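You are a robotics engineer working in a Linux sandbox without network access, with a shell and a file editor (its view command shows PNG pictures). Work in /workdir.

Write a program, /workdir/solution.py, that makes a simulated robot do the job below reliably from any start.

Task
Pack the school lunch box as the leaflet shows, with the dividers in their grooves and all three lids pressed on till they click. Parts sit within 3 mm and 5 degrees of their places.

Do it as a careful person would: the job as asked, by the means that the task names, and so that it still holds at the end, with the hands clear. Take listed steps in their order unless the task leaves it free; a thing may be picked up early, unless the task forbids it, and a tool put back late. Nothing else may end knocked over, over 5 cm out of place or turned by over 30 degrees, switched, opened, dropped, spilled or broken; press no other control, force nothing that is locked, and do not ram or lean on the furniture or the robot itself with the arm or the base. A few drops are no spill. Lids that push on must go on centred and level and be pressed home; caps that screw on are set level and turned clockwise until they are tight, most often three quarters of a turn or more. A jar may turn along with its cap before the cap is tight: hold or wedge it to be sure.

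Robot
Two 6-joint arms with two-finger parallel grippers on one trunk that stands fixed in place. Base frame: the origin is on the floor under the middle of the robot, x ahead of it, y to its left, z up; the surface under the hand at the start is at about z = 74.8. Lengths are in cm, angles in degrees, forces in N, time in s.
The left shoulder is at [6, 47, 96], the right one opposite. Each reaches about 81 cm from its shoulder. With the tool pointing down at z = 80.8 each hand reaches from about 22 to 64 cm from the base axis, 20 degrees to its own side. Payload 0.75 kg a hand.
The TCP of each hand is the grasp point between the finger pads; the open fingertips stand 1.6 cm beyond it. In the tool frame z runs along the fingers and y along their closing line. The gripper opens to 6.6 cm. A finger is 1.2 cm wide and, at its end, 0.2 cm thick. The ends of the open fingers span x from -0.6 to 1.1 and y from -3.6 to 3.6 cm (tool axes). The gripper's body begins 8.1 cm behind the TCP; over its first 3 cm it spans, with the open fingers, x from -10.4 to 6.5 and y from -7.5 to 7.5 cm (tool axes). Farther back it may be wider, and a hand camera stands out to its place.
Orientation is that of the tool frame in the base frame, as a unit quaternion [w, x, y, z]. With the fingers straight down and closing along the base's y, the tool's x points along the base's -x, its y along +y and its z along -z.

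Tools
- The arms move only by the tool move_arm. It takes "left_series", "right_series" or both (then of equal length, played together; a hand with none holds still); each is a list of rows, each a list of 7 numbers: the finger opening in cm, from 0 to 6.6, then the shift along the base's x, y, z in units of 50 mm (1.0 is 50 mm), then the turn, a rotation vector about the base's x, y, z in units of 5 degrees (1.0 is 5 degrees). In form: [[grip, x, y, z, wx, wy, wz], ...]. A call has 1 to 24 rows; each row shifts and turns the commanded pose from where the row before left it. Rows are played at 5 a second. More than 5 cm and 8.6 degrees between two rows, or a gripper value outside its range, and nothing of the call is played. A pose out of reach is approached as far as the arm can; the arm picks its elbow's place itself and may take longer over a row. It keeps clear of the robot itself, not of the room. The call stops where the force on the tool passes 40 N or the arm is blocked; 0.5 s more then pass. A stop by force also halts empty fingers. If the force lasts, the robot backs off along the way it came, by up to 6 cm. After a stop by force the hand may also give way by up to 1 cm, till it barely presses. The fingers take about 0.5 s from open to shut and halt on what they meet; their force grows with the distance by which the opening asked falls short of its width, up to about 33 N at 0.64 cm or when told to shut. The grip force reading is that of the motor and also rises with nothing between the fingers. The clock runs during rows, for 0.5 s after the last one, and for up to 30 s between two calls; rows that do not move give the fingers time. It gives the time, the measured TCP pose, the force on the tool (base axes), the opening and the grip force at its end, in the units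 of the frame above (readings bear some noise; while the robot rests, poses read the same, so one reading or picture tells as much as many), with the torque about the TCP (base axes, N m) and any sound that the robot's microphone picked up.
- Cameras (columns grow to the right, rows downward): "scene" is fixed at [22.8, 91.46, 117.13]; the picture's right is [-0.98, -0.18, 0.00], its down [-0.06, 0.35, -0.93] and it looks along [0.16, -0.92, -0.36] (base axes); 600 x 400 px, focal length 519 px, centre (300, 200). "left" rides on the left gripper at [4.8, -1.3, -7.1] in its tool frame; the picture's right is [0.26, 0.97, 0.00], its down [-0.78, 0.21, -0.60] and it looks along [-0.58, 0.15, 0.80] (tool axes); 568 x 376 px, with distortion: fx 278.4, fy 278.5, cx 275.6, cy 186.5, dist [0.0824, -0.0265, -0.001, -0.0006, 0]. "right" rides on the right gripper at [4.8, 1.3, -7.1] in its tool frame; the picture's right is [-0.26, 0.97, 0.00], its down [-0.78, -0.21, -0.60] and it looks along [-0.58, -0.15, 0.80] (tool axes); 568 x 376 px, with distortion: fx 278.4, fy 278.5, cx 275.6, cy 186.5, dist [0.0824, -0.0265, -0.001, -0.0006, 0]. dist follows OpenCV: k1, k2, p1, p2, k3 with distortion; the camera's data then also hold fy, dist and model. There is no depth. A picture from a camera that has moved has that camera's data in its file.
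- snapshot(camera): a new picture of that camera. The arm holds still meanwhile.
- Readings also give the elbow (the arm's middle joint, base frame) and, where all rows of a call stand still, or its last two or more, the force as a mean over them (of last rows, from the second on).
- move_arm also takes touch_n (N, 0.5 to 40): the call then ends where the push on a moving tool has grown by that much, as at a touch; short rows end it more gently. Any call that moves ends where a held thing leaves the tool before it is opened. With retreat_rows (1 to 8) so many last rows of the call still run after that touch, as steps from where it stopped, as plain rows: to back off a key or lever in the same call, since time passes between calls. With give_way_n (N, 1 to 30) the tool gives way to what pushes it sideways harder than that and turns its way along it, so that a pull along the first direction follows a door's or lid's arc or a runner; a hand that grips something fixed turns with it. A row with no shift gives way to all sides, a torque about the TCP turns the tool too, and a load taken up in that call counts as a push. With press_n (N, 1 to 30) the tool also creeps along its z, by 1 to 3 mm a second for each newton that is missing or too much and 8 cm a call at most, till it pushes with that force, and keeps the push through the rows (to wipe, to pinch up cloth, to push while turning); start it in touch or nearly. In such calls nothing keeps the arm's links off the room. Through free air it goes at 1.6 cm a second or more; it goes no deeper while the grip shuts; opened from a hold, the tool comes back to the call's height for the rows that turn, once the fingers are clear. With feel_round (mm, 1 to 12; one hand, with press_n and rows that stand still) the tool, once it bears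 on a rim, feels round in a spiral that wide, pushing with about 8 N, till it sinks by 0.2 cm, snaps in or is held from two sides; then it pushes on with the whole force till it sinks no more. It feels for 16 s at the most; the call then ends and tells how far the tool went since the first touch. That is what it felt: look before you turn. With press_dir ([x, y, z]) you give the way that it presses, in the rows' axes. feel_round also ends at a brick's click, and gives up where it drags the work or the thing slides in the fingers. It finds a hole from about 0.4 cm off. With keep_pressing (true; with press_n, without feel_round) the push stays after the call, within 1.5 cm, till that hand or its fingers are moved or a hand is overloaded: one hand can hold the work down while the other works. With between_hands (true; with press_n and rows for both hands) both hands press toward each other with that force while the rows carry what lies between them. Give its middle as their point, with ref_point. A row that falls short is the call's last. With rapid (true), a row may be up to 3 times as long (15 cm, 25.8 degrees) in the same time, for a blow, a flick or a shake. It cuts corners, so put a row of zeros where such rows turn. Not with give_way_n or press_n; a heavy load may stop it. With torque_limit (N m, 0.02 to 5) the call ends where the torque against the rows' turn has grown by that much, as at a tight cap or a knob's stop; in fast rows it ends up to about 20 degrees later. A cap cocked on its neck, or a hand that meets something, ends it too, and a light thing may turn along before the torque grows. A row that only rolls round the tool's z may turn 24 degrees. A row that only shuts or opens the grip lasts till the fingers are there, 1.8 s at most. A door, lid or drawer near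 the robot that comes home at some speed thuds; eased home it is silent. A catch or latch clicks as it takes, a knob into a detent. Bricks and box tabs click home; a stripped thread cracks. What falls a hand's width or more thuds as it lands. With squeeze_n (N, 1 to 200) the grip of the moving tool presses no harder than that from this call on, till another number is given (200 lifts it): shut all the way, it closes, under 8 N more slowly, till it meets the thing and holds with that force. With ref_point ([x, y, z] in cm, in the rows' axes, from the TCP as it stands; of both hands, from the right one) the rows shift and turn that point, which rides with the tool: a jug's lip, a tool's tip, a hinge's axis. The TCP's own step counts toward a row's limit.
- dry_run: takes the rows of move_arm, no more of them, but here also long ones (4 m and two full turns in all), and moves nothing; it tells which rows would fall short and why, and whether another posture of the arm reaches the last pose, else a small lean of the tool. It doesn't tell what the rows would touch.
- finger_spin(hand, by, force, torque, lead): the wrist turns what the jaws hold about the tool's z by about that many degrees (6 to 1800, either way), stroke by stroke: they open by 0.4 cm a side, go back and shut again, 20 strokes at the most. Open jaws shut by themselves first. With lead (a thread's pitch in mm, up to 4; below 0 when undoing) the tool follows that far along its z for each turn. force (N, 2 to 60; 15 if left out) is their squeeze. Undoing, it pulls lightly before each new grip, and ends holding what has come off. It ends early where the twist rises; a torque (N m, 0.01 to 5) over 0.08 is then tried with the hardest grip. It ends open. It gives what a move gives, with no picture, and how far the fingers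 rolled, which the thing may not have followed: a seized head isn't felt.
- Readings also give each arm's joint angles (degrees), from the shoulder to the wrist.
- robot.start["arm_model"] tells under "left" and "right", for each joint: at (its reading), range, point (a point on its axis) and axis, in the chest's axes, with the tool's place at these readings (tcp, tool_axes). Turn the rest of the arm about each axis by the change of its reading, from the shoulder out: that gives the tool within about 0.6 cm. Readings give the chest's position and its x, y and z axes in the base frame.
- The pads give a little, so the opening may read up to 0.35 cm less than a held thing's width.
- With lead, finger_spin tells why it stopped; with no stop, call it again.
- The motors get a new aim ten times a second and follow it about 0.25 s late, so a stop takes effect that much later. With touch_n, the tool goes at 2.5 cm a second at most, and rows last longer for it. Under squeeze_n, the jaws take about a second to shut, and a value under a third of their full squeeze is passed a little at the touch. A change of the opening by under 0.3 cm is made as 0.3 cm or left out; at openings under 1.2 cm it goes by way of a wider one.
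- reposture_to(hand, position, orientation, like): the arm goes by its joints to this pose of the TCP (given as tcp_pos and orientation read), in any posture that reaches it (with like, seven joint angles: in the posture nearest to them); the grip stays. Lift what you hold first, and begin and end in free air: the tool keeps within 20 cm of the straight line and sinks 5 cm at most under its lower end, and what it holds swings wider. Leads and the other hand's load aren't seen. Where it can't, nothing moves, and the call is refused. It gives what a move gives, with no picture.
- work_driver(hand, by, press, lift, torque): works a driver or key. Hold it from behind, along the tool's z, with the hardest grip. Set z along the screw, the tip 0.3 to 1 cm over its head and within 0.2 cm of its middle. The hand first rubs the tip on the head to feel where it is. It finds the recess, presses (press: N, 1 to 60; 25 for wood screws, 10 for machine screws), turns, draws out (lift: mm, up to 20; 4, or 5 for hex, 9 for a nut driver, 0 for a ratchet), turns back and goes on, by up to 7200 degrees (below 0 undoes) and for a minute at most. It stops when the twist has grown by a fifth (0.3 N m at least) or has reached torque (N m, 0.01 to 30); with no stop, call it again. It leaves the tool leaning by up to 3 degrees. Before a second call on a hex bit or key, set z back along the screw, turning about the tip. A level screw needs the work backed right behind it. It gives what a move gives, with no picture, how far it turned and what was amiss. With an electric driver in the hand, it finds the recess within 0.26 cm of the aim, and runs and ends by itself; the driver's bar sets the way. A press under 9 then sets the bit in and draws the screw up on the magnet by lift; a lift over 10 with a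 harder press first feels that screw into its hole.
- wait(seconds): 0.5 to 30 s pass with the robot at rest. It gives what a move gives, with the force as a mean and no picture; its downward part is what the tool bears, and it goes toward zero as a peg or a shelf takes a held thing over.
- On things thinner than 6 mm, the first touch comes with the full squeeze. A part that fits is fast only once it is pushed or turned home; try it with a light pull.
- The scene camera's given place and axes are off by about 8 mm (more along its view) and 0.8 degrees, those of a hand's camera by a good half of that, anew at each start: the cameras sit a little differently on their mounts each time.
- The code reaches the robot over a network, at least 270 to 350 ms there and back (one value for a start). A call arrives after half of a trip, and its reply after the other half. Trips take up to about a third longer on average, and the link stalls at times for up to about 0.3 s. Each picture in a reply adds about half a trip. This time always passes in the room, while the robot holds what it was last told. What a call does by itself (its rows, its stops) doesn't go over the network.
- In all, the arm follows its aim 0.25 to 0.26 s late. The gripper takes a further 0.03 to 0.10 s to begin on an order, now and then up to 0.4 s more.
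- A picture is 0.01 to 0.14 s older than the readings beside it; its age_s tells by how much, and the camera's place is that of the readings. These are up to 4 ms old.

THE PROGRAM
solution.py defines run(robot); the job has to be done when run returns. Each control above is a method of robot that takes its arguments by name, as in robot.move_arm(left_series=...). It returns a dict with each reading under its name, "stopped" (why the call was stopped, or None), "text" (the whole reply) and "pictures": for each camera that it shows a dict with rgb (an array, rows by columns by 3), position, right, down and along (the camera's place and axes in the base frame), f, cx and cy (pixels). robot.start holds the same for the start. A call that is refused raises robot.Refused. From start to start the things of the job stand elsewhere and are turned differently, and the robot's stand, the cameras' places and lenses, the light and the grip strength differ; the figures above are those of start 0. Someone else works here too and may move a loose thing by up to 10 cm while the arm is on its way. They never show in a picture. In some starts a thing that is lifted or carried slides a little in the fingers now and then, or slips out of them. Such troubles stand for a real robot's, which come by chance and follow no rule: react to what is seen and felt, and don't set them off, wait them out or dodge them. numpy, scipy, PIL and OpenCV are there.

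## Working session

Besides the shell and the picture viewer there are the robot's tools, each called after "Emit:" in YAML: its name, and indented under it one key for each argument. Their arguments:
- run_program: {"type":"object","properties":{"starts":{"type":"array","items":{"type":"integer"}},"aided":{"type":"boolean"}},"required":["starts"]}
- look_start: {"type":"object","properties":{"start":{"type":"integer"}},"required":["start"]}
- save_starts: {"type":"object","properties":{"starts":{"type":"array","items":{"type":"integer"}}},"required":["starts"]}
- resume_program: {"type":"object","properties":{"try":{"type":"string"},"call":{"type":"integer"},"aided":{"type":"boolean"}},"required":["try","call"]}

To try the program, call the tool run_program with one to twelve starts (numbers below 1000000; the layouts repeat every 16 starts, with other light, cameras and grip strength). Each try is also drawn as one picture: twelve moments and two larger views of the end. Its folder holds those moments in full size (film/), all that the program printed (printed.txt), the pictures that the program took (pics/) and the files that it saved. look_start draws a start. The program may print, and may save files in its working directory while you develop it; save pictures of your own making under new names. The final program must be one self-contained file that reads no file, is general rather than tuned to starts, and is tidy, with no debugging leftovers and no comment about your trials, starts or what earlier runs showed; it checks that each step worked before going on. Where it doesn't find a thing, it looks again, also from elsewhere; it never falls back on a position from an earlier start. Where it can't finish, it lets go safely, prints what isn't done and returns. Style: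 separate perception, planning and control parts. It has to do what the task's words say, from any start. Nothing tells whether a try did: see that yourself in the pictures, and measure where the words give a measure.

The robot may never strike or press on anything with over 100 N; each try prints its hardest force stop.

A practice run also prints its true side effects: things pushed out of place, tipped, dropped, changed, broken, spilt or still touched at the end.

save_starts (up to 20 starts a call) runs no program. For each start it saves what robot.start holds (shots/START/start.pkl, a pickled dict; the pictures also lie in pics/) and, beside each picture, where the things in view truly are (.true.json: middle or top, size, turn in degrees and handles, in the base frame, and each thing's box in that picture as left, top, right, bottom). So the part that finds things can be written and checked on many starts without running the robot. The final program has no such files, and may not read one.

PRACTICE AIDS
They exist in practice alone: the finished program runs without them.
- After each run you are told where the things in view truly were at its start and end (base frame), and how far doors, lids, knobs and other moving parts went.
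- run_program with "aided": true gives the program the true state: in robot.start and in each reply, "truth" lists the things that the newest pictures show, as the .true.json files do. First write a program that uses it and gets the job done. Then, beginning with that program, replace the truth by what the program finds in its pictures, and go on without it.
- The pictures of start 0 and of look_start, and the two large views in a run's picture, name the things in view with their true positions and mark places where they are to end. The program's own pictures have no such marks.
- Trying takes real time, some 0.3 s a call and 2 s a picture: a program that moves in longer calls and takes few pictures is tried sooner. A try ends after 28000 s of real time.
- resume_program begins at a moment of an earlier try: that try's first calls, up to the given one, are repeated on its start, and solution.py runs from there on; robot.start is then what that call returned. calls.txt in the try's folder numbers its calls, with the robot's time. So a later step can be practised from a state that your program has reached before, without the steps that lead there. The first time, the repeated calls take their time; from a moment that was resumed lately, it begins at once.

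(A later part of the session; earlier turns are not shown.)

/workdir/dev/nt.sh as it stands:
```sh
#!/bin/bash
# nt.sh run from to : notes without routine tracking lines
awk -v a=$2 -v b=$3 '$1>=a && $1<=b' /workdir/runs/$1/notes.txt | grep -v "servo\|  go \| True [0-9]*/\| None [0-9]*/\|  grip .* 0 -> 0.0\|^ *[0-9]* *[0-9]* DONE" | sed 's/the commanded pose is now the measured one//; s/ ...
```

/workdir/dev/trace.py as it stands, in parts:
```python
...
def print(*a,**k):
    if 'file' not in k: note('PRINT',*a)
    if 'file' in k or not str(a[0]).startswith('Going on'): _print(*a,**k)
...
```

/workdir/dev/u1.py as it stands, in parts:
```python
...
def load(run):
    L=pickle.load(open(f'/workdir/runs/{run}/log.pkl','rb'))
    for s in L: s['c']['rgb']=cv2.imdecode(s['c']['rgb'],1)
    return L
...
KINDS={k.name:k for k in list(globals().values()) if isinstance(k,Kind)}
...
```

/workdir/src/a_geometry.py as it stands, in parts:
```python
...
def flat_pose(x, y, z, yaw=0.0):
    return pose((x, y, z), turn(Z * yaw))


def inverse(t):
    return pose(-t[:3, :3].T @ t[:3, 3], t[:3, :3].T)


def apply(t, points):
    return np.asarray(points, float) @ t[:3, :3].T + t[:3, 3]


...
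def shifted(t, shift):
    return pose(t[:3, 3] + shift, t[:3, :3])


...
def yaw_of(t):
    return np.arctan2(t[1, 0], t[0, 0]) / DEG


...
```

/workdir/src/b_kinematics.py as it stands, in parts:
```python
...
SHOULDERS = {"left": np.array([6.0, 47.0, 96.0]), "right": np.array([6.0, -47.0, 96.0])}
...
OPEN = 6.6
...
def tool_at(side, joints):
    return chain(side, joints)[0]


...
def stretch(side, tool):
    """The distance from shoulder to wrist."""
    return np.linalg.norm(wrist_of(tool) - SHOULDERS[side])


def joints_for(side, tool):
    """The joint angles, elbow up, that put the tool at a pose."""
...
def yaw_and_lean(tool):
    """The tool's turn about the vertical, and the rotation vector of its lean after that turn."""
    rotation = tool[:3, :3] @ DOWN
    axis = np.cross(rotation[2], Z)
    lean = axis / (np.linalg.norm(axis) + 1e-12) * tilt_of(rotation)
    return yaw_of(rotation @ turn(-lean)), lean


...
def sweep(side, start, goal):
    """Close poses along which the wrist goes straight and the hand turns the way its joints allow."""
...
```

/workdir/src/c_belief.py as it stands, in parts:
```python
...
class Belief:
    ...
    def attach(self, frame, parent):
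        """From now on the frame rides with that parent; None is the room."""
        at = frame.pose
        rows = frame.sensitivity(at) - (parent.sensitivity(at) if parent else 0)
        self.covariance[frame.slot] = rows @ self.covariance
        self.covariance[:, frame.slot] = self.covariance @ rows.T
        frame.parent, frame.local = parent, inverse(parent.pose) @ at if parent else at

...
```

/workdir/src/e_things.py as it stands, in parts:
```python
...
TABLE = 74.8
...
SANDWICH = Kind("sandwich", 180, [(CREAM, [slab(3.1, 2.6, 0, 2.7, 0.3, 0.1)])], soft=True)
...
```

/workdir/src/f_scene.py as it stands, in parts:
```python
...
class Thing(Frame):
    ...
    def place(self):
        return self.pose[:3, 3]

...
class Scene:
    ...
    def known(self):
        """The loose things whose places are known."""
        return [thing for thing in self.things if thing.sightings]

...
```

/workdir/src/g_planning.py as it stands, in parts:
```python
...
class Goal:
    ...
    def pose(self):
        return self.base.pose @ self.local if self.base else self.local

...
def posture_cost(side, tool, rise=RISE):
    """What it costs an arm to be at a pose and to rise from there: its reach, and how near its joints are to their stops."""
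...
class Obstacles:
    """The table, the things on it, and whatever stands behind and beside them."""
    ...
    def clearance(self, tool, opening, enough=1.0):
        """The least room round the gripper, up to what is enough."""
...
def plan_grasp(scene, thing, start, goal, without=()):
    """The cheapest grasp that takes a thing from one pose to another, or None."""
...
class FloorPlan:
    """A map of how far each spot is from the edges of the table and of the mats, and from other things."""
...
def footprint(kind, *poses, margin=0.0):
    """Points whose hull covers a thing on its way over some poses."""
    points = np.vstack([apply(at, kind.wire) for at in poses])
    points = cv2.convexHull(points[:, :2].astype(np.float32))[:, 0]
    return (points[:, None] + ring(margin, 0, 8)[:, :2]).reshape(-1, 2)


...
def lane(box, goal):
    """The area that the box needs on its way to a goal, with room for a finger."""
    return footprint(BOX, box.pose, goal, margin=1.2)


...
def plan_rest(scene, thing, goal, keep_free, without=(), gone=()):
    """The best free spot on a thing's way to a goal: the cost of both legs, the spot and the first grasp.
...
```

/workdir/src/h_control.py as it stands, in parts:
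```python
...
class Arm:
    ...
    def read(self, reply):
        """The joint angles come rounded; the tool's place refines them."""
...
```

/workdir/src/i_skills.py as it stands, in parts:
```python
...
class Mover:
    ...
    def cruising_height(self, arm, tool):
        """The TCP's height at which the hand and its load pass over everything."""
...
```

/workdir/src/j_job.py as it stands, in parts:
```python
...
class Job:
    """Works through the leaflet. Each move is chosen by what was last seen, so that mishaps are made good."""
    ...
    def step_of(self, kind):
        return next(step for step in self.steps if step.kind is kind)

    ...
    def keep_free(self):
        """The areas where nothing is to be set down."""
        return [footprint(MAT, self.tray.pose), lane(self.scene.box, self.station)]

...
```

View /workdir/tmp/a.png

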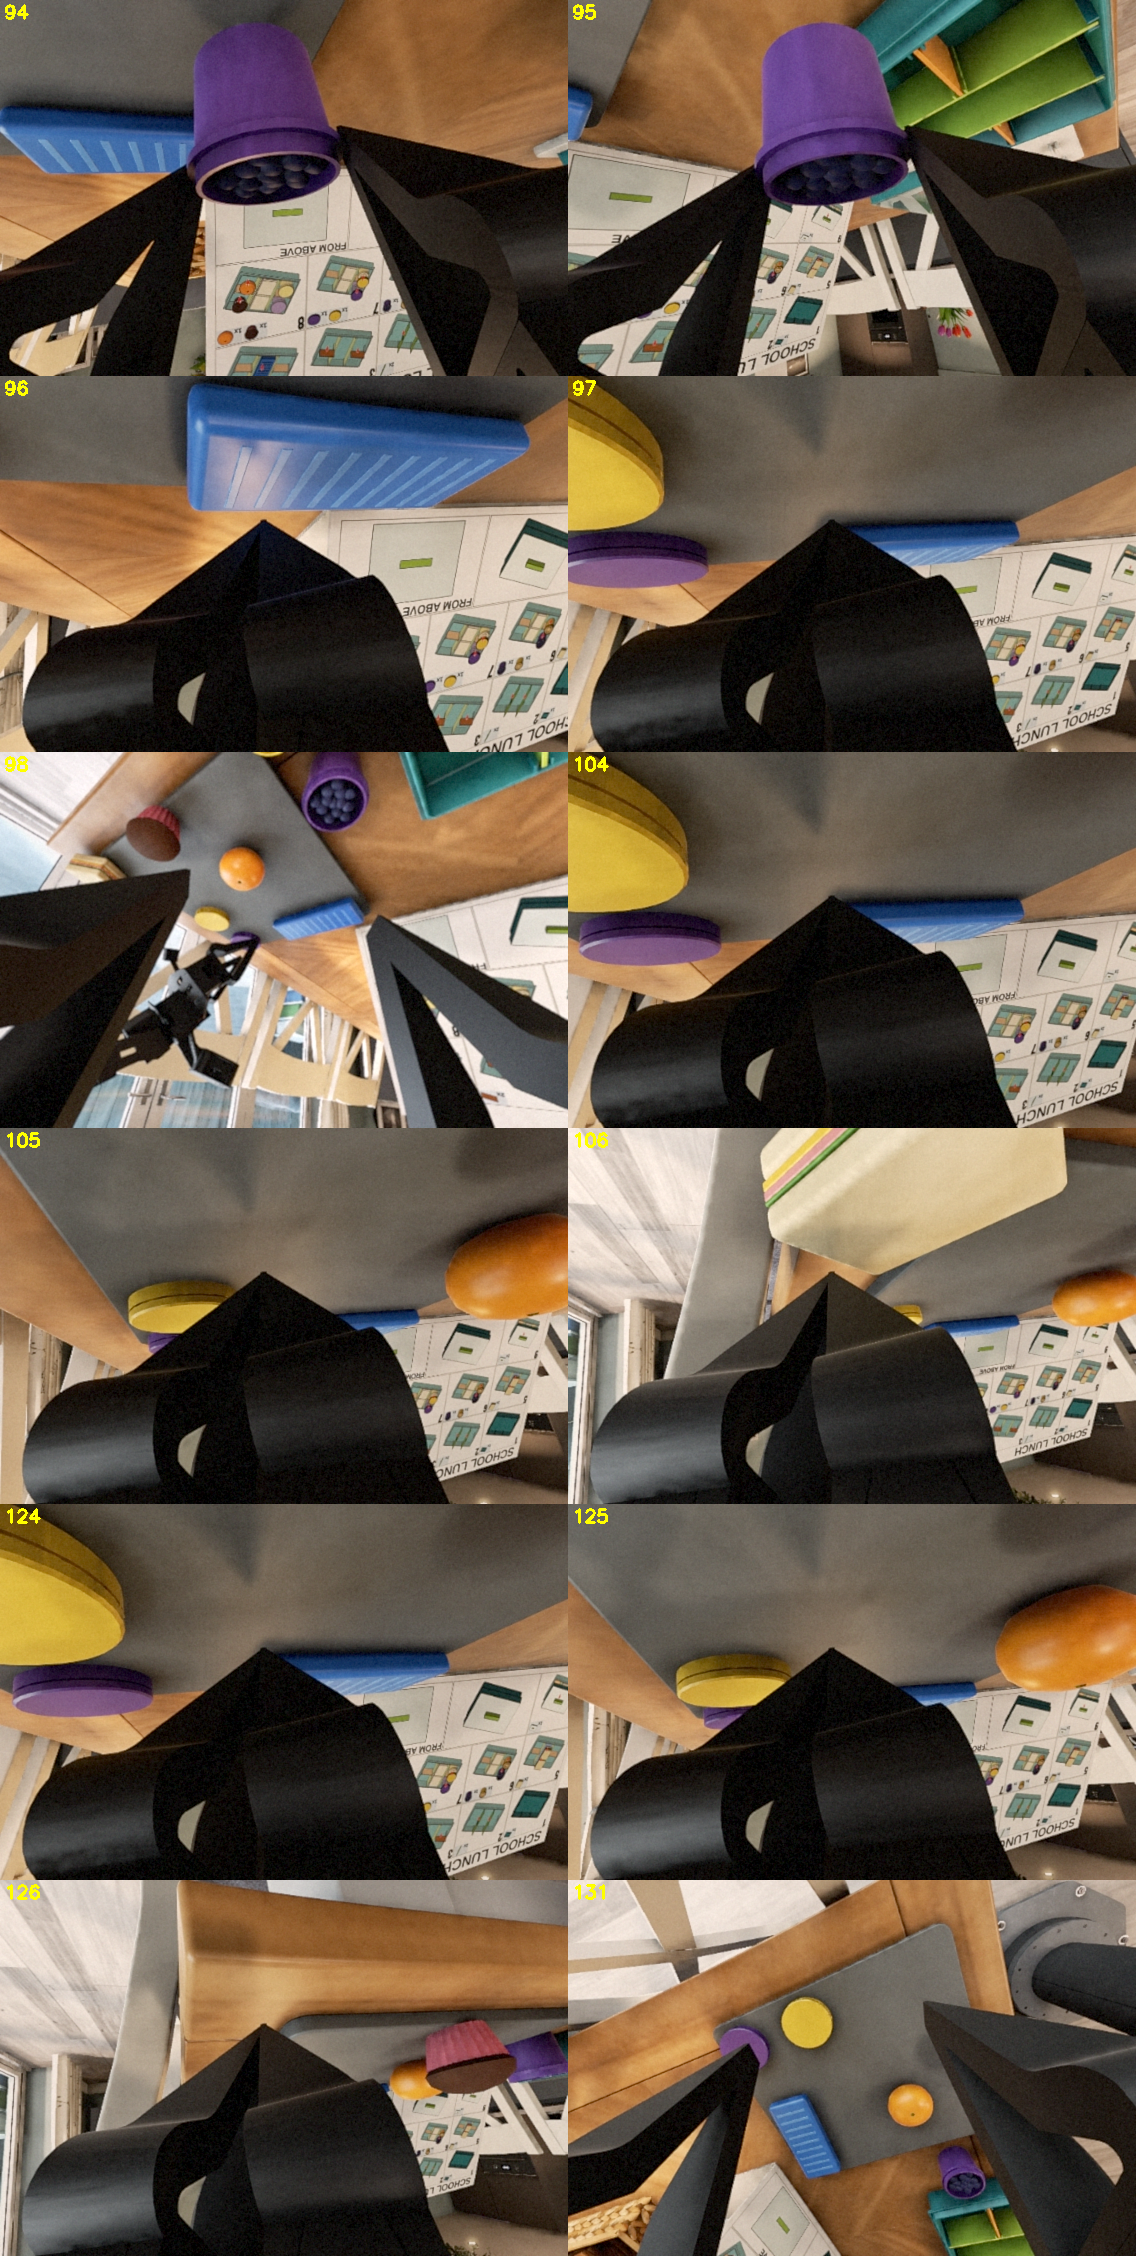

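```bash
cd /workdir; cat > dev/m1.py <<'E'
exec(open('/workdir/dev/u1.py').read())
M=pickle.load(open(f'/workdir/runs/{sys.argv[1]}/moves.pkl','rb'))
np.set_printoptions(precision=2,suppress=True,linewidth=200)
for m in M:
    if int(sys.argv[2])<=m['call']<=int(sys.argv[3]):
        T=tool_at(m['side'],m['target']);E=tool_at(m['side'],m['end'])
        print(m['call'],m['side'][0],'F' if m['free'] else '-',T[:3,3].round(1),'err',(E-T)[:3,3],'s%.1f'%stretch(m['side'],T),'d',m['target']-m['start'],'miss',m['end']-m['target'], m['stopped'] or '')
E
python dev/m1.py 017_start56 108 135; python - <<'E'
exec(open('/workdir/dev/u1.py').read())
M=pickle.load(open('/workdir/runs/017_start56/moves.pkl','rb'))
np.set_printoptions(precision=2,suppress=True,linewidth=200)
for m in M:
    if m['call'] in (112,113,114,127): print(m['target'],m['terms'].T)
E
```

```text
108 l F [34.4 35.9 87.5] err [-0.17  0.12 -0.12] s35.4 d [-0.   -8.08 -2.94 -2.3  10.34  4.44] miss [ 0.04 -0.07  0.42  0.   -0.18 -0.06] 
109 r F [ 30.2 -38.  103.2] err [-0.02  0.15 -0.06] s37.5 d [-39.43 -58.16  53.6    0.     4.09  -1.16] miss [ 0.29 -0.12  0.23  0.03 -0.42  0.57] 
110 l F [34.3 -3.5 87.3] err [-0.01  0.05  0.15] s57.0 d [-33.45  39.94 -69.21  -4.65  11.55  62.87] miss [ 0.16 -0.43  0.46 -0.44 -0.28  0.53] 
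111 r F [ 39.3 -19.   92.9] err [ 0.03 -0.07 -0.07] s42.2 d [   3.5    34.03  -11.99   40.97  -21.89 -100.96] miss [-0.07 -0.07  0.23  0.02 -0.29 -0.24] 
112 l F [34.5 -3.7 84.5] err [0.09 0.14 0.05] s56.7 d [-0.24  2.35  1.43  1.19 -3.51 -1.81] miss [ 0.18 -0.25  0.35 -0.12 -0.1   0.14] 
113 l F [34.5 -3.7 83.2] err [ 0.15 -0.08  0.4 ] s56.5 d [-0.18  0.75  1.27  0.44 -1.84 -0.81] miss [ 0.02 -0.27 -0.22  0.24  0.1   0.14] 
114 l - [34.7 -3.8 81.4] err [ 0.05 -0.22  0.55] s55.8 d [-1.49  0.98  3.5   5.62 -4.84 -4.93] miss [-0.09 -0.42 -0.18  0.18 -0.02  0.03] 
116 l F [34.7 -4.2 87.4] err [-0.06 -0.   -0.2 ] s56.7 d [ 0.   -3.62 -3.83 -1.03  6.98  2.79] miss [ 0.06  0.09  0.14 -0.36 -0.18  0.28] 
117 l F [34.7 -4.  87.5] err [0.1  0.09 0.15] s58.2 d [  3.63   3.66  -9.17 -11.07   8.7    6.94] miss [ 0.23 -0.03 -0.25 -0.31  0.38  0.46] 
118 l F [34.7 -4.  84.6] err [-0.01 -0.01 -0.07] s57.8 d [-0.21  1.37  3.42  0.67 -4.31 -1.  ] miss [ 0.01 -0.13  0.38 -0.04 -0.41  0.2 ] 
119 l F [34.7 -3.9 84.6] err [0.19 0.08 0.35] s57.8 d [ 0.07 -0.19  0.3   0.12  0.17 -0.12] miss [ 0.2  -0.42  0.13 -0.   -0.01  0.08] 
120 l F [34.8 -3.9 84.6] err [-0.08  0.02 -0.04] s57.8 d [-0.15  0.11  0.66  0.12 -0.27 -0.1 ] miss [-0.03 -0.01  0.1  -0.1   0.05  0.18] 
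121 l F [34.7 -3.9 83.3] err [ 0.1  -0.05  0.21] s57.6 d [ 0.01  0.35  1.83  0.22 -2.18 -0.52] miss [-0.01 -0.22  0.04  0.24 -0.18  0.14] 
122 l - [34.9 -4.  81.4] err [-0.14 -0.04 -0.07] s56.9 d [-1.46  0.29  4.04  5.05 -5.4  -3.97] miss [-0.07  0.15 -0.19 -0.23  0.23 -0.03] 
124 l F [34.7 -4.2 87.4] err [-0.07  0.01 -0.1 ] s57.8 d [ 0.   -3.5  -5.01 -0.58  8.28  2.05] miss [-0.03  0.05  0.09 -0.09 -0.02 -0.36] 
125 l F [35.1 -3.5 87.5] err [ 0.02  0.04 -0.06] s58.3 d [ 2.7   1.28 -3.4  -6.16  4.26  4.49] miss [ 0.06  0.23 -0.35 -0.06  0.35 -0.19] 
126 l F [35.1 -3.5 84.6] err [-0.06  0.04  0.13] s57.9 d [ 0.1   0.86  4.08 -0.06 -4.85 -0.12] miss [-0.   -0.24  0.2  -0.09  0.06  0.08] 
127 l F [35.1 -3.5 84.6] err [ 0.19 -0.11  0.52] s57.9 d [ 0.06 -0.05  0.7   0.13 -0.4   0.02] miss [ 0.11 -0.2  -0.6  -0.01  0.3   0.21] 
128 l F [35.1 -3.5 84.6] err [ 0.1  -0.14  0.31] s57.9 d [-0.04 -0.09  1.22  0.06 -0.53 -0.21] miss [ 0.06 -0.24 -0.13 -0.12 -0.21  0.18] 
129 l F [35.1 -3.5 84.6] err [-0.02 -0.11  0.32] s57.9 d [ 0.   -0.12  0.85  0.18 -0.08 -0.18] miss [-0.01 -0.29 -0.06 -0.16 -0.01  0.15] 
130 l F [35.1 -3.5 84.6] err [-0.   -0.09  0.27] s57.9 d [ 0.04 -0.11  1.    0.29 -0.41 -0.14] miss [-0.03 -0.22 -0.08 -0.03  0.01  0.14] 
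131 l F [35.1 -3.5 84.6] err [-0.03 -0.07  0.15] s57.9 d [ 0.07 -0.15  0.86  0.09 -0.27 -0.11] miss [-0.03 -0.2   0.1  -0.08 -0.15 -0.09] 
132 l F [35.1 -3.5 84.6] err [-0.04 -0.08  0.09] s57.8 d [ 0.05 -0.1   0.51  0.23  0.04  0.08] miss [-0.05 -0.2   0.22 -0.07 -0.29 -0.11] 
133 l F [35.1 -3.4 84.6] err [0.1  0.02 0.17] s57.8 d [ 0.05 -0.08  0.3   0.22  0.24  0.09] miss [ 0.11 -0.15 -0.03 -0.04  0.02  0.1 ] 
134 l F [35.2 -3.4 87.4] err [-0.08  0.08 -0.64] s58.3 d [ 0.   -1.08 -3.1  -0.08  4.15  0.45] miss [-0.02  0.39  0.46 -0.03 -0.38  0.15] 
135 l F [35.1 -3.6 87.4] err [-0.06 -0.04 -0.25] s58.5 d [-0.16  0.19 -1.58  0.06  1.1  -0.23] miss [-0.02  0.28 -0.08 -0.15 -0.05  0.13] 
[-65.    50.22  52.62  13.31  72.08 110.46] [[-0.26  0.43  0.42  0.22 -0.77 -0.44]
 [ 0.23  1.05  0.31  0.2   0.29  0.21]]
[-65.02  50.89  53.85  13.46  70.16 109.86] [[-0.2   0.32  0.53  0.18 -0.8  -0.4 ]
 [ 0.23  1.06  0.3   0.2   0.29  0.22]]
[-66.49  51.6   57.13  19.32  65.41 105.07] [[-0.2   0.23  0.47  0.24 -0.78 -0.36]
 [ 0.23  1.06  0.31  0.2   0.29  0.22]]
[-61.64  53.2   45.75   4.8   78.21 116.49] [[-0.06  0.03  0.59  0.07 -0.76 -0.21]
 [ 0.22  1.05  0.28  0.18  0.27  0.23]]
```

```bash
cd /workdir; cat dev/an.py; cat dev/stub.py; cat src/c_belief.py | sed -n 1,152p
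```

```text
import sys,os,pickle; sys.path.insert(0,'/workdir/dev')
for f in sorted(os.listdir('/workdir/src')):
    if f.endswith('.py'): exec(compile(open(f'/workdir/src/{f}').read(),f,'exec'))
from mont import mont, snaps
np.set_printoptions(precision=2,suppress=True,linewidth=180)
def rect(s,o,u,v,w,h,res=40,frame=np.eye(4)):
    p=Picture(s['c']); U,V=np.meshgrid((np.arange(w*res)+.5)/res-w/2,(np.arange(h*res)+.5)/res-h/2)
    P=np.asarray(o)+U[...,None]*np.asarray(u)+V[...,None]*np.asarray(v)
    m=p.pixels(apply(inverse(s['cam'])@frame,P)).astype(np.float32)
    return cv2.remap(s['c']['rgb'],m[...,0],m[...,1],cv2.INTER_CUBIC)
def gam(im,g=.55): return (255*(im/255.)**g).astype(np.uint8)
def overlay(p,parts,size=380,reach=3):
    px=np.vstack([q[2] for q in parts]) if parts else np.array([[100,100],[400,300.]])
    lo,hi=px.min(0)-10,px.max(0)+10; k=size/(hi-lo).max(); M=np.array([[k,0,-k*lo[0]],[0,k,-k*lo[1]]])
    im=cv2.warpAffine(gam(p.rgb,.75),M,(size,size),flags=cv2.INTER_CUBIC)
    for c,P,x,n in parts:
        e=find_edges(p,c,x,n,reach)
        for a,b in zip(x,e):
            cv2.circle(im,tuple(np.round((a-lo)*k*8).astype(int).tolist()),10,(0,255,0) if abs(b)<1.5 else (255,0,0),-1,cv2.LINE_AA,3)
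    return im
exec(open('/workdir/dev/an.py').read())
import re,ast,time
NAMES={'lunch box':'teal lunch box','sandwich':'sandwich quarter','purple pot':'purple snack pot','yellow pot':'yellow snack pot','muffin':'chocolate muffin','box lid':'lunch box lid'}
def layouts():
    out={}
    for l in open('/workdir/truths.txt'):
        m=re.match(r'== start (\d+)',l)
        if m: cur=out[int(m[1])]=[]; continue
        m=re.match(r'\s+(.*?)\s+(\[.*?\]) (\[.*?\]) (\S+) (\S+)',l)
        if m: cur.append((m[1],ast.literal_eval(m[2]),ast.literal_eval(m[3]),float(m[4]),float(m[5])))
    return out
class R: 
    start=pickle.load(open('/workdir/shots/0/start.pkl','rb')); Refused=KeyError
def make(n,lay):
    job=Job(R); sc=job.scene; lay=list(lay)
    b=[t for t in lay if t[0]=='teal lunch box'][0]; bx,by=b[1][:2]
    for m,name,dy in zip(sc.mats,('white draining board','grey snack board'),(30,-30)):
        t=[t for t in lay if t[0]==name]
        m.local=flat_pose(*t[0][1][:2],TABLE,t[0][3]+90) if t else flat_pose(bx,by+dy,TABLE); m.sightings=1
        if not t and dy>0:
            l=[t for t in lay if t[0]=='lunch box lid']
            if l: m.local=flat_pose(*l[0][1][:2],TABLE,wrap(l[0][3]+90,180))@flat_pose(-5.2,0,0)
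    sc.near_edge=bx-19.7; sc.far_edge=bx+17.5
    for th in sc.things:
        t=[t for t in lay if t[0]==NAMES.get(th.kind.name,th.kind.name)]
        if not t: print('  missing',th.kind.name); continue
        t=t[0]; lay.remove(t); yaw=t[3]+(0 if th.kind is BOX_LID else 90)
        if th.kind is LONG_DIVIDER: yaw=t[3]-90
        P=flat_pose(*t[1][:2],t[1][2]-t[2][2]/2,yaw)
        if t[4]>3:
            c=[r for r,s in sc.rests(th.kind,P) if s is Scene.LEANING]
            if c: P=c[0]
        th.local=P; th.sightings=3
    H=job.handler; log=[]
    def g(gr): y,l=yaw_and_lean(gr.hold); return f'{gr.side[0]}{gr.cost:.0f}/l{-l[1]:.0f}'
    def take(thing,grasp,lift=2):
        hand=sc.hands[grasp.side]; hand.held=thing; log.append(f'{thing.kind.name}:{g(grasp)}'); return True
    def set_down(arm,goal,over=0):
        t=arm.hand.held; arm.hand.held=None; t.parent,t.local=goal.base,goal.local
        if not goal.base: log[-1]+=f'->ASIDE{goal.pose[:2,3]}'
    def drag(goal): log.append(f'DRAG{goal[:2,3]} {g(plan_drag(sc,goal))}'); sc.box.local=goal
    def press(lid,f): job.mover.arms['left'].clicks+=1; assert plan_touch(sc,apply(lid.pose,Z*lid.kind.height),[lid])
    def slide(thing,point,goal,tol):
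        p=apply(thing.pose,point); shift=goal.pose[:3,3]-p; assert plan_touch(sc,p,[thing]); d=p+shift-(thing.place+0.35*shift); d[2]=0; d/=np.linalg.norm(d)
        thing.local=flat_pose(*(p+shift-d*abs(point[0]))[:2],thing.place[2],np.arctan2(d[1],d[0])/DEG); log.append(f'SLIDE{thing.place[:2]}')
    H.take,H.set_down,H.slot_in,H.drag,H.press,H.slide=take,set_down,set_down,drag,press,slide
    H.inspect=lambda t:None; job.surveyor.begin=lambda:None
    job.surveyor.look_for=lambda *a:False
    return job,log
if __name__=='__main__':
    L=layouts()
    for n in map(int,sys.argv[1:]):
        job,log=make(n,L[n]); t=time.time(); Job.MOVES=10
        try: job.work()
        except Trouble as e: log.append(f'FAIL {e}')
        print(n,f'{time.time()-t:.0f}s',' | '.join(log).replace('divider','d').replace('sandwich','sw').replace('purple','P').replace('yellow','Y'),flush=True)


# =============================================================================
# Perception: what is believed about the arms and the things
# =============================================================================
def carry_step(source, target):
    """The matrix that restates a small step of one pose as a step of another."""
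    relative = inverse(target) @ source
    rotation = relative[:3, :3]
    result = np.zeros((6, 6))
    result[:3, :3] = result[3:, 3:] = rotation
    result[:3, 3:] = np.cross(relative[:3, 3], rotation.T).T * DEG
    return result


class Belief:
    """An extended Kalman filter over a tree of frames, six numbers to each."""

    def __init__(self):
        self.frames = []
        self.covariance = np.zeros((0, 0))

    def add(self, frame, sigmas):
        size = len(self.covariance)
        self.frames.append(frame)
        self.covariance = np.pad(self.covariance, (0, 6))
        self.covariance[size:, size:] = np.diag(np.square(sigmas))
        return slice(size, size + 6)

    def doubt(self, frame, sigmas):
        """The frame may have moved by about that much along and about its own axes."""
        self.covariance[frame.slot, frame.slot] += np.diag(np.square(sigmas))

    def reset(self, frame, parent, local, sigmas):
        """Forget all about a frame and begin anew."""
        self.covariance[frame.slot] = self.covariance[:, frame.slot] = 0
        frame.parent, frame.local = parent, local
        self.doubt(frame, sigmas)

    def fade(self, frame, keep, sigmas):
        """Let a frame's local pose decay toward none at all."""
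        frame.local = nudge(keep * step_of(frame.local))
        self.covariance[frame.slot] *= keep
        self.covariance[:, frame.slot] *= keep
        self.doubt(frame, np.sqrt(1 - keep ** 2) * np.asarray(sigmas))

    def attach(self, frame, parent):
        """From now on the frame rides with that parent; None is the room."""
        at = frame.pose
        rows = frame.sensitivity(at) - (parent.sensitivity(at) if parent else 0)
        self.covariance[frame.slot] = rows @ self.covariance
        self.covariance[:, frame.slot] = self.covariance @ rows.T
        frame.parent, frame.local = parent, inverse(parent.pose) @ at if parent else at

    def relative(self, frame, viewer):
        """How the state's errors move a frame as seen from another, or in the room."""
        at = frame.pose
        return frame.sensitivity(at) - (viewer.sensitivity(at) if viewer else 0)

    def spread(self, frame, viewer=None):
        rows = self.relative(frame, viewer)
        return rows @ self.covariance @ rows.T

    def surprise(self, rows, misfit, noise):
        return misfit @ np.linalg.solve(rows @ self.covariance @ rows.T + noise, misfit)

    def update(self, rows, misfit, noise):
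        shared = self.covariance @ rows.T
        gain = np.linalg.solve(rows @ shared + noise, shared.T).T
        step = gain @ misfit
        covariance = self.covariance - gain @ shared.T
        self.covariance = (covariance + covariance.T) / 2 + np.diag((0.03 * step) ** 2)
        for frame in self.frames:
            frame.correct(step[frame.slot])


class Frame:
    """An uncertain pose, relative to a parent frame or to the room."""

    def __init__(self, belief, parent, local, sigmas):
        self.belief, self.parent, self.local = belief, parent, local
        self.slot = belief.add(self, sigmas)

    @property
    def pose(self):
        return self.parent.pose @ self.local if self.parent else self.local

    def sensitivity(self, at):
        """How the state's errors move a pose that rides with this frame."""
        rows = self.parent.sensitivity(at) if self.parent else np.zeros((6, len(self.belief.covariance)))
        rows[:, self.slot] += carry_step(self.pose, at)
        return rows

    def correct(self, step):
        self.local = self.local @ nudge(step)


class Flange:
    """The frame at an arm's end: its joints' readings are off by unknown angles."""

    def __init__(self, belief, side):
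        self.belief, self.side = belief, side
        self.readings, self.offsets = np.zeros(6), np.zeros(6)
        self.slot = belief.add(self, [0.9, 0.7, 0.7, 2.5, 2.0, 4.0])

    @property
    def pose(self):
        return tool_at(self.side, self.readings + self.offsets)

    def sensitivity(self, at):
        _, points, axes = chain(self.side, self.readings + self.offsets)
        rows = np.zeros((6, len(self.belief.covariance)))
        rows[:3, self.slot] = at[:3, :3].T @ np.cross(axes, at[:3, 3] - points).T * DEG
        rows[3:, self.slot] = at[:3, :3].T @ axes.T
        return rows

    def correct(self, step):
        self.offsets = self.offsets + step


def camera_mount(side):
    """The hand camera's nominal pose in the tool frame."""
    sign = 1 if side == "left" else -1
    right, along = np.array([0.2565 * sign, 0.9665, 0.0]), np.array([-0.5762, 0.153 * sign, 0.8028])
    along /= np.linalg.norm(along)
    right = (right - along * (right @ along)) / np.linalg.norm(right)
    return pose([4.8, -1.3 * sign, -7.05], np.stack([right, np.cross(along, right), along], 1))


class Hand:
    """Where a hand's fingers and camera truly are, given its arm's readings."""
    FLEX = [0.07, 0.07, 0.07, 0.12, 0.12, 0.12]

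    def __init__(self, belief, side):
        self.belief, self.side = belief, side
        self.flange = Flange(belief, side)
        self.flex = Frame(belief, self.flange, np.eye(4), self.FLEX)
        self.tool = Frame(belief, self.flex, np.eye(4), [0.1, 0.1, 0.15, 0.2, 0.2, 0.2])
        self.camera = Frame(belief, self.tool, camera_mount(side), [0.35, 0.35, 0.5, 0.4, 0.4, 0.4])
        self.opening = OPEN
        self.held = None

    def read(self, readings):
        """Take in the joint angles as the motors report them."""
        travel = np.linalg.norm(readings - self.flange.readings)
        self.belief.fade(self.flex, np.exp(-travel / 60), self.FLEX)
        self.flange.readings = readings

    def readings_for(self, tool):
        """What the joints will read when the tool truly is at a pose."""
        flange = tool @ inverse(self.flex.local @ self.tool.local)
        return joints_for(self.side, flange) - self.flange.offsets
```

```bash
cd /workdir; cp -r src backup/src_e; cat > dev/re.py <<'E'
exec(open('/workdir/dev/u1.py').read())
import re
class R:
    start=pickle.load(open('/workdir/shots/0/start.pkl','rb')); Refused=KeyError
def rebuild(run,i):
    L=pickle.load(open(f'/workdir/runs/{run}/log.pkl','rb')); s=L[i]
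    job=Job(R); sc=job.scene
    for t,(n,P,k) in zip(sc.things,s['things']): t.kind,t.local,t.sightings=KINDS[n],P,k
    for m,P in zip(sc.mats,s['mats']): m.local,m.sightings=P,1
    sc.near_edge,sc.far_edge=map(float,re.findall(r'mats True edges (\S+) (\S+)',open(f'/workdir/runs/{run}/notes.txt').read())[-1])
    for t in sc.parts:
        if t.sightings and (np.abs(apply(inverse(sc.box.pose),t.place)[:2])<(8,11)).all() and t.place[2]<80: t.parent,t.local=sc.box,inverse(sc.box.pose)@t.local
    for k,(T,o) in s['tools'].items(): sc.hands[k].flange.readings=joints_for(k,T); sc.hands[k].opening=o
    job.tray=sc.mats[0]
    return job,sc,L
E
mv dev/re.py dev/rb.py
python - <<'E'
exec(open('/workdir/dev/rb.py').read())
for run,call in (('017_start51',207),('017_start58',223)):
    L=pickle.load(open(f'/workdir/runs/{run}/log.pkl','rb'))
    i=[k for k,s in enumerate(L) if s['call']==call][-1]
    job,sc,L=rebuild(run,i); arm=job.mover.arms['right']
    th=min([t for t in sc.parts if t.kind is SANDWICH],key=lambda t:np.linalg.norm(t.place-arm.pose[:3,3]))
    sc.belief.attach(th,arm.hand.tool); arm.hand.held=th
    print(run,'joints',arm.hand.flange.readings,arm.pose[:3,3],yaw_and_lean(arm.pose))
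    goal=sc.box.pose@flat_pose(-3.5,0,1.88+3.3,180); 
    for yaw in (0,180):
        tool=goal@flat_pose(0,0,0,yaw)@inverse(th.local); print(yaw,joints_for('right',tool),posture_cost('right',tool))
        h=max(job.mover.cruising_height(arm,arm.pose),job.mover.cruising_height(arm,tool))
        a=shifted(arm.pose,Z*(h-arm.pose[2,3])); b=shifted(tool,Z*(h-tool[2,3])); print(' h',h,joints_for('right',a),joints_for('right',b))
        ob=Obstacles(sc); home=SHOULDERS['right']+(32,8,0)
        for share,lift in [(0, 0), (0.25, 0), (0.5, 0), (0.25, 6), (0.6, 8), (1, 10)]:
            ends = [shifted(end, share * (home - end[:3, 3]) * [1, 1, 0] + Z * lift) for end in (a,b)]
            m=sweep('right',*ends)
            print('   ',share,lift,m and np.round([ob.clearance(s,OPEN) for s in m[1:-1:2]],1))
E
```

```text
017_start51 joints [ -9.19   8.69 143.96  46.47  36.84 140.03] [ 31.34 -42.3   80.1 ] (np.float64(170.6765887778528), array([-25.76,  -0.  ,   0.  ]))
0 [  57.35   42.07   70.33    4.2    61.74 -124.7 ] 1.583634348768597
 h 86.34387349177031 [ -9.19  -4.07 141.25  35.41  48.61 154.97] [  57.35   39.52   68.22    4.03   66.38 -124.33]
    0 0 None
    0.25 0 None
    0.5 0 None
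    0.25 6 None
    0.6 8 None
    1 10 None
180 [59.38 53.63 48.18 -3.3  84.41 59.62] inf
 h 86.34387349177031 [ -9.19  -4.07 141.25  35.41  48.61 154.97] [59.38 51.85 45.09 -3.29 89.27 59.34]
    0 0 [1. 1. 1. 1. 1. 1. 1. 1. 1. 1. 1. 1. 1. 1. 1. 1. 1. 1. 1. 1. 1. 1. 1. 1.]
    0.25 0 [1. 1. 1. 1. 1. 1. 1. 1. 1. 1. 1. 1. 1. 1. 1. 1. 1. 1. 1. 1. 1. 1. 1. 1.]
    0.5 0 [1. 1. 1. 1. 1. 1. 1. 1. 1. 1. 1. 1. 1. 1. 1. 1. 1. 1. 1. 1. 1. 1. 1. 1.]
    0.25 6 [1. 1. 1. 1. 1. 1. 1. 1. 1. 1. 1. 1. 1. 1. 1. 1. 1. 1. 1. 1. 1. 1. 1. 1.]
    0.6 8 [1. 1. 1. 1. 1. 1. 1. 1. 1. 1. 1. 1. 1. 1. 1. 1. 1. 1. 1. 1. 1. 1. 1. 1.]
    1 10 None
017_start58 joints [-22.15  13.77 134.35  45.68  33.7  120.74] [ 37.72 -51.34  80.02] (np.float64(178.11917428483596), array([-19.74,  14.22,   0.  ]))
0 [  57.82   44.28   67.56  -14.11   60.61 -117.47] 1.8515798771290006
 h 86.28127152600905 [-22.15   2.96 131.88  34.93  43.89 134.45] [  57.82   41.63   65.47  -13.53   65.21 -118.74]
    0 0 None
    0.25 0 None
    0.5 0 None
    0.25 6 None
    0.6 8 None
    1 10 None
180 [ 48.48  72.95  11.31  11.59 105.98  49.25] inf
 h 86.28127152600905 [-22.15   2.96 131.88  34.93  43.89 134.45] [ 48.48  69.69  11.31  11.8  109.17  49.94]
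    0 0 [1. 1. 1. 1. 1. 1. 1. 1. 1. 1. 1. 1. 1. 1. 1. 1. 1. 1. 1. 1. 1. 1. 1.]
    0.25 0 [1. 1. 1. 1. 1. 1. 1. 1. 1. 1. 1. 1. 1. 1. 1. 1. 1. 1. 1. 1. 1. 1. 1.]
    0.5 0 [1. 1. 1. 1. 1. 1. 1. 1. 1. 1. 1. 1. 1. 1. 1. 1. 1. 1. 1. 1. 1. 1. 1.]
    0.25 6 [1. 1. 1. 1. 1. 1. 1. 1. 1. 1. 1. 1. 1. 1. 1. 1. 1. 1. 1. 1. 1. 1. 1.]
    0.6 8 [1. 1. 1. 1. 1. 1. 1. 1. 1. 1. 1. 1. 1. 1. 1. 1. 1. 1. 1. 1. 1. 1. 1.]
    1 10 [1. 1. 1. 1. 1. 1. 1. 1. 1. 1. 1. 1. 1. 1. 1. 1. 1. 1. 1. 1. 1. 1. 1.]
```

```bash
cd /workdir; python - <<'E'
exec(open('/workdir/dev/rb.py').read())
import time
job,sc,L=rebuild('017_start44',24)
for t in sc.things: print(t.kind.name,t.place,round(yaw_of(t.pose)))
job.station=flat_pose(46.5,13.14,TABLE,0)
th=[t for t in sc.parts if t.kind is SANDWICH][0]
g=plan_grasp(sc,th,th.pose,th.pose); print(g.cost,g.side)
area=lane(sc.box,job.station)
t=time.time()
r=plan_rest(sc,th,job.station@job.step_of(SANDWICH).local,job.keep_free()+[area],gone=[sc.box]); print(r[0],r[1][:3,3],r[2].cost,time.time()-t)
others = [footprint(o.kind, o.pose) for o in sc.known() if o is not th]
fl=FloorPlan(sc,job.keep_free()+[area]+others)
im=np.clip(fl.room*50,0,255).astype(np.uint8)[120:320,160:600]
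cv2.imwrite('/workdir/tmp/a.png',cv2.resize(im[::-1,::-1],None,fx=2,fy=2))
E
```

```text
lunch box [56.82  9.13 74.8 ] 1
long divider [44.67 44.18 75.99] -89
long divider [49.01 44.23 75.99] -89
short divider [44.8  29.86 75.99] 91
short divider [49.13 29.91 75.99] 91
freezer block [ 68.54 -15.09  76.02] 91
sandwich [43.81 -1.71 74.8 ] 71
sandwich [ 44.8  -35.93  75.65] 153
purple pot [ 59.86 -11.13  76.01] 0
yellow pot [ 59.97 -20.85  76.01] 1
purple pot lid [ 68.61 -30.65  76.  ] 1
yellow pot lid [ 60.07 -30.72  76.  ] 1
muffin [ 43.81 -21.14  75.99] 1
satsuma [ 52.54 -16.59  76.01] 0
box lid [61.79 39.33 75.99] 91
1.5806509034274252 right
34.51921022047629 [70.5 21.  74.8] 27.309341597589533 0.12158060073852539
```

View /workdir/tmp/a.png

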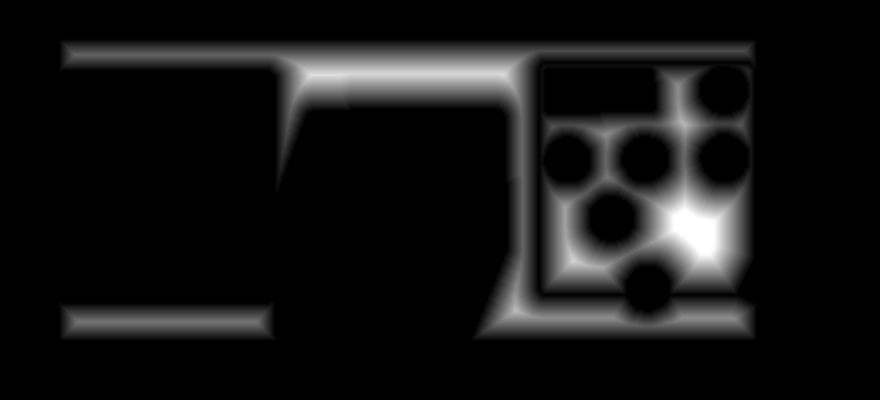

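```bash
cd /workdir; grep -H "left the tool\|slipped\|heard: thud" runs/*/notes.txt | cut -c1-170 | awk -F: '{if(c[$1]++<3) print}' | head -40; ls runs | wc -l; cat runs/017_start45/printed.txt | tail -30 | cut -c1-300
```

```text
runs/011_start1/notes.txt: 188   682   REPLY stopped in row 6 (right hand): the held thing left the tool; the commanded pose is now the measured one
runs/011_start1/notes.txt: 188   682  !! set_down Trouble('the right arm was stopped: stopped in row 6 (right hand): the held thing left the tool; the commanded pose is n
runs/011_start1/notes.txt: 188   682 !! move_to Trouble('the right arm was stopped: stopped in row 6 (right hand): the held thing left the tool; the commanded pose is now
runs/016_start41/notes.txt: 316  1125  REPLY heard: thud, thud
runs/017_start44/notes.txt:  40   207  REPLY heard: thud, thud
runs/017_start44/notes.txt: 237   873  REPLY heard: thud
55
The lunch box is packed and closed.
```

```bash
cd /workdir; bash dev/nt.sh 017_start45 495 530 170; echo; bash dev/nt.sh 017_start59 130 200 170 | head -40; bash dev/nt.sh 017_start47 238 270 250
```

```text
 496 1694 INSPECT satsuma true [-3.7 -7. 2.4] foot 0.4 y149 t0 est [-3.63 -7.05 2.56] y45.0 t0.0
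 496 1694 shift satsuma <right c0.2 at[0.35 0. ] y0 l5 t0,0> goal[-3.83 -7.13 0.33]
 496 1694 take satsuma <right c0.2 at[0.35 0. ] y0 l5 t0,0> 0.15
 502 1723 grip right 0 -> 4.92 4.6
 511 1761 !! shift Trouble("the satsuma can't be lined up with its place")
 511 1761 PRINT Going on after a mishap: the satsuma can't be lined up with its place.
 511 1761 put_back right
 511 1761 set_down right goal[-3.83 -7.13 0.33] 2.0
 514 1769 #289 r satsuma False 28/99 v1.01 
 514 1769 #290 l satsuma False 5/48 v1.00 
 515 1774 #291 r satsuma False 26/100 v1.00 
 515 1774 #292 l satsuma False 2/29 v0.64 
 516 1778 #293 r satsuma False 31/99 v1.00 
 516 1778 #294 l satsuma False 1/28 v0.64 
 517 1782 #295 r satsuma False 39/88 v0.81 
 517 1782 #296 l satsuma False 2/25 v0.58 
 518 1785 #298 l satsuma False 3/27 v0.63 
 519 1789 LETGO satsuma fall 1.51 true [-4.83 -7.77 4.4 ] foot 1.1 y144 t26 est [-3.8 -7.14 3.97] y44.9 t0.1
 528 1823 INSPECT sandwich true [3.6 0.03 3.4 ] foot 2.0 y-91 t0 est [ 3.64 -0.04 3.39] y0.8 t0.5

 134 484 INSPECT short divider true [0. 7.1 2.4] foot 0.4 y0 t0 est [0.06 7.2 2.4 ] y-90.5 t0.1
 134 484 take short divider <left c5.4 at[-0.3 0. ] y0 l40 t180,180>
 142 506 grip left 0 -> 0.17 32.9
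 143 509 slot_in left goal[ 0. -7.12 0.33] 0
 143 509 !! slot_in Trouble("the short divider can't be brought to its place")
 143 509 PRINT Going on after a mishap: the short divider can't be brought to its place.
 143 509 slot_in left goal[ 0. -7.12 0.33] 0.15
 143 509 !! slot_in Trouble("the short divider can't be brought to its place")
 143 509 PRINT Going on after a mishap: the short divider can't be brought to its place.
 143 509 slot_in left goal[ 0. -7.12 0.33] -0.15
 147 526 #74 l sandwich False 22/49 v0.70 
 147 526 #74 adopt sandwich m0.75 [ 37.27 -23.35 74.8 ] y52 t0 [38.0, -19.3, 77.4]
 154 555 ends [-0.02 -0.01 2.27 -0.02 -0.05 2.32] true [ 0. -7.1 4.7] foot 2.7 y0 t1 est [-0.03 -7.09 4.68] y-89.6 t0.4
 155 559 LETGO short divider fall 0.00 true [ 0.1 -7. 2.5] foot 0.4 y1 t1 est [ 0.12 -7.05 2.46] y-89.2 t0.3
 162 582 INSPECT short divider true [ 0.1 -7. 2.4] foot 0.4 y1 t0 est [ 0.1 -7.03 2.38] y-89.5 t0.1
 162 582 take freezer block <right c15.2 at[-0.08 0. ] y0 l25 t0,0>
 168 604 grip right 0 -> 5.32 32.3
 169 607 set_down right goal[0. 0. 0.33] 4.869999999999999
 178 639 LETGO freezer block fall 3.03 true [ 0. -0.1 4.3] foot 3.4 y-90 t1 est [-0.09 -0.07 4.24] y-0.5 t0.4
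 186 666 INSPECT freezer block true [ 0. -0.1 1.2] foot 0.4 y-90 t0 est [-0.03 -0.03 1.14] y-0.6 t0.3
 186 666 look_for [sandwich] [ 37.39 -23.4 74.8 ]
 189 680 found 106 []
 189 680 take sandwich <right c5.2 at[0.12 0. ] y0 l20 t0,0>
 197 703 grip right 0 -> 4.62 3.0
 198 705 set_down right goal[3.5 0. 1.88] 3.3199999999999994
 241 876 grip right 0 -> 4.61 2.7
 242 878 set_down right goal[-3.5 0. 1.88] 3.3199999999999994
 244 886 REPLY right hand out of reach, approached as far as the arm can: row 15 (row 15: the arm would meet the robot's body; short by 0.6 cm and 4.0 degrees)
 244 886 !! set_down Trouble('the right arm was stopped (out of reach)')
 244 886 PRINT Going on after a mishap: the right arm was stopped (out of reach).
 244 886 set_down right goal[-3.5 0. 1.88] 3.3199999999999994
 244 886 anchor
 246 889 REPLY right hand out of reach, approached as far as the arm can: row 2 (row 2: the arm would meet the robot's body; short by 0.6 cm and 5.0 degrees)
 246 889 !! set_down Trouble('the right arm was stopped (out of reach)')
 246 889 PRINT Going on after a mishap: the right arm was stopped (out of reach).
 246 889 set_down right goal[-3.5 0. 1.88] 3.3199999999999994
 246 889 anchor
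 248 892 REPLY right hand out of reach, approached as far as the arm can: row 3 (row 3: the arm would meet the robot's body; short by 0.6 cm and 5.0 degrees)
 248 892 !! set_down Trouble('the right arm was stopped (out of reach)')
 248 892 PRINT Going on after a mishap: the right arm was stopped (out of reach).
 248 892 put_back right
 248 892 set_down right goal[ 31.2 -50.81 75.73] 2.0
 248 892 anchor
 255 912 take sandwich <right c4.3 at[0.73 0. ] y0 l-20 t0,180>
 262 930 grip right 0 -> 4.99 2.4
 263 933 set_down right goal[-3.5 0. 1.88] 3.3199999999999994
 265 942 REPLY right hand out of reach, approached as far as the arm can: row 17 (row 17: the arm would meet the robot's body; short by 0.3 cm and 4.0 degrees)
 265 942 !! set_down Trouble('the right arm was stopped (out of reach)')
 265 942 PRINT Going on after a mishap: the right arm was stopped (out of reach).
 265 942 set_down right goal[-3.5 0. 1.88] 3.3199999999999994
 265 942 anchor
 267 945 REPLY right hand out of reach, approached as far as the arm can: row 4 (row 4: the arm would meet the robot's body; short by 0.2 cm and 5.0 degrees)
 267 945 !! set_down Trouble('the right arm was stopped (out of reach)')
 267 945 PRINT Going on after a mishap: the right arm was stopped (out of reach).
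 267 945 set_down right goal[-3.5 0. 1.88] 3.3199999999999994
 267 945 anchor
```

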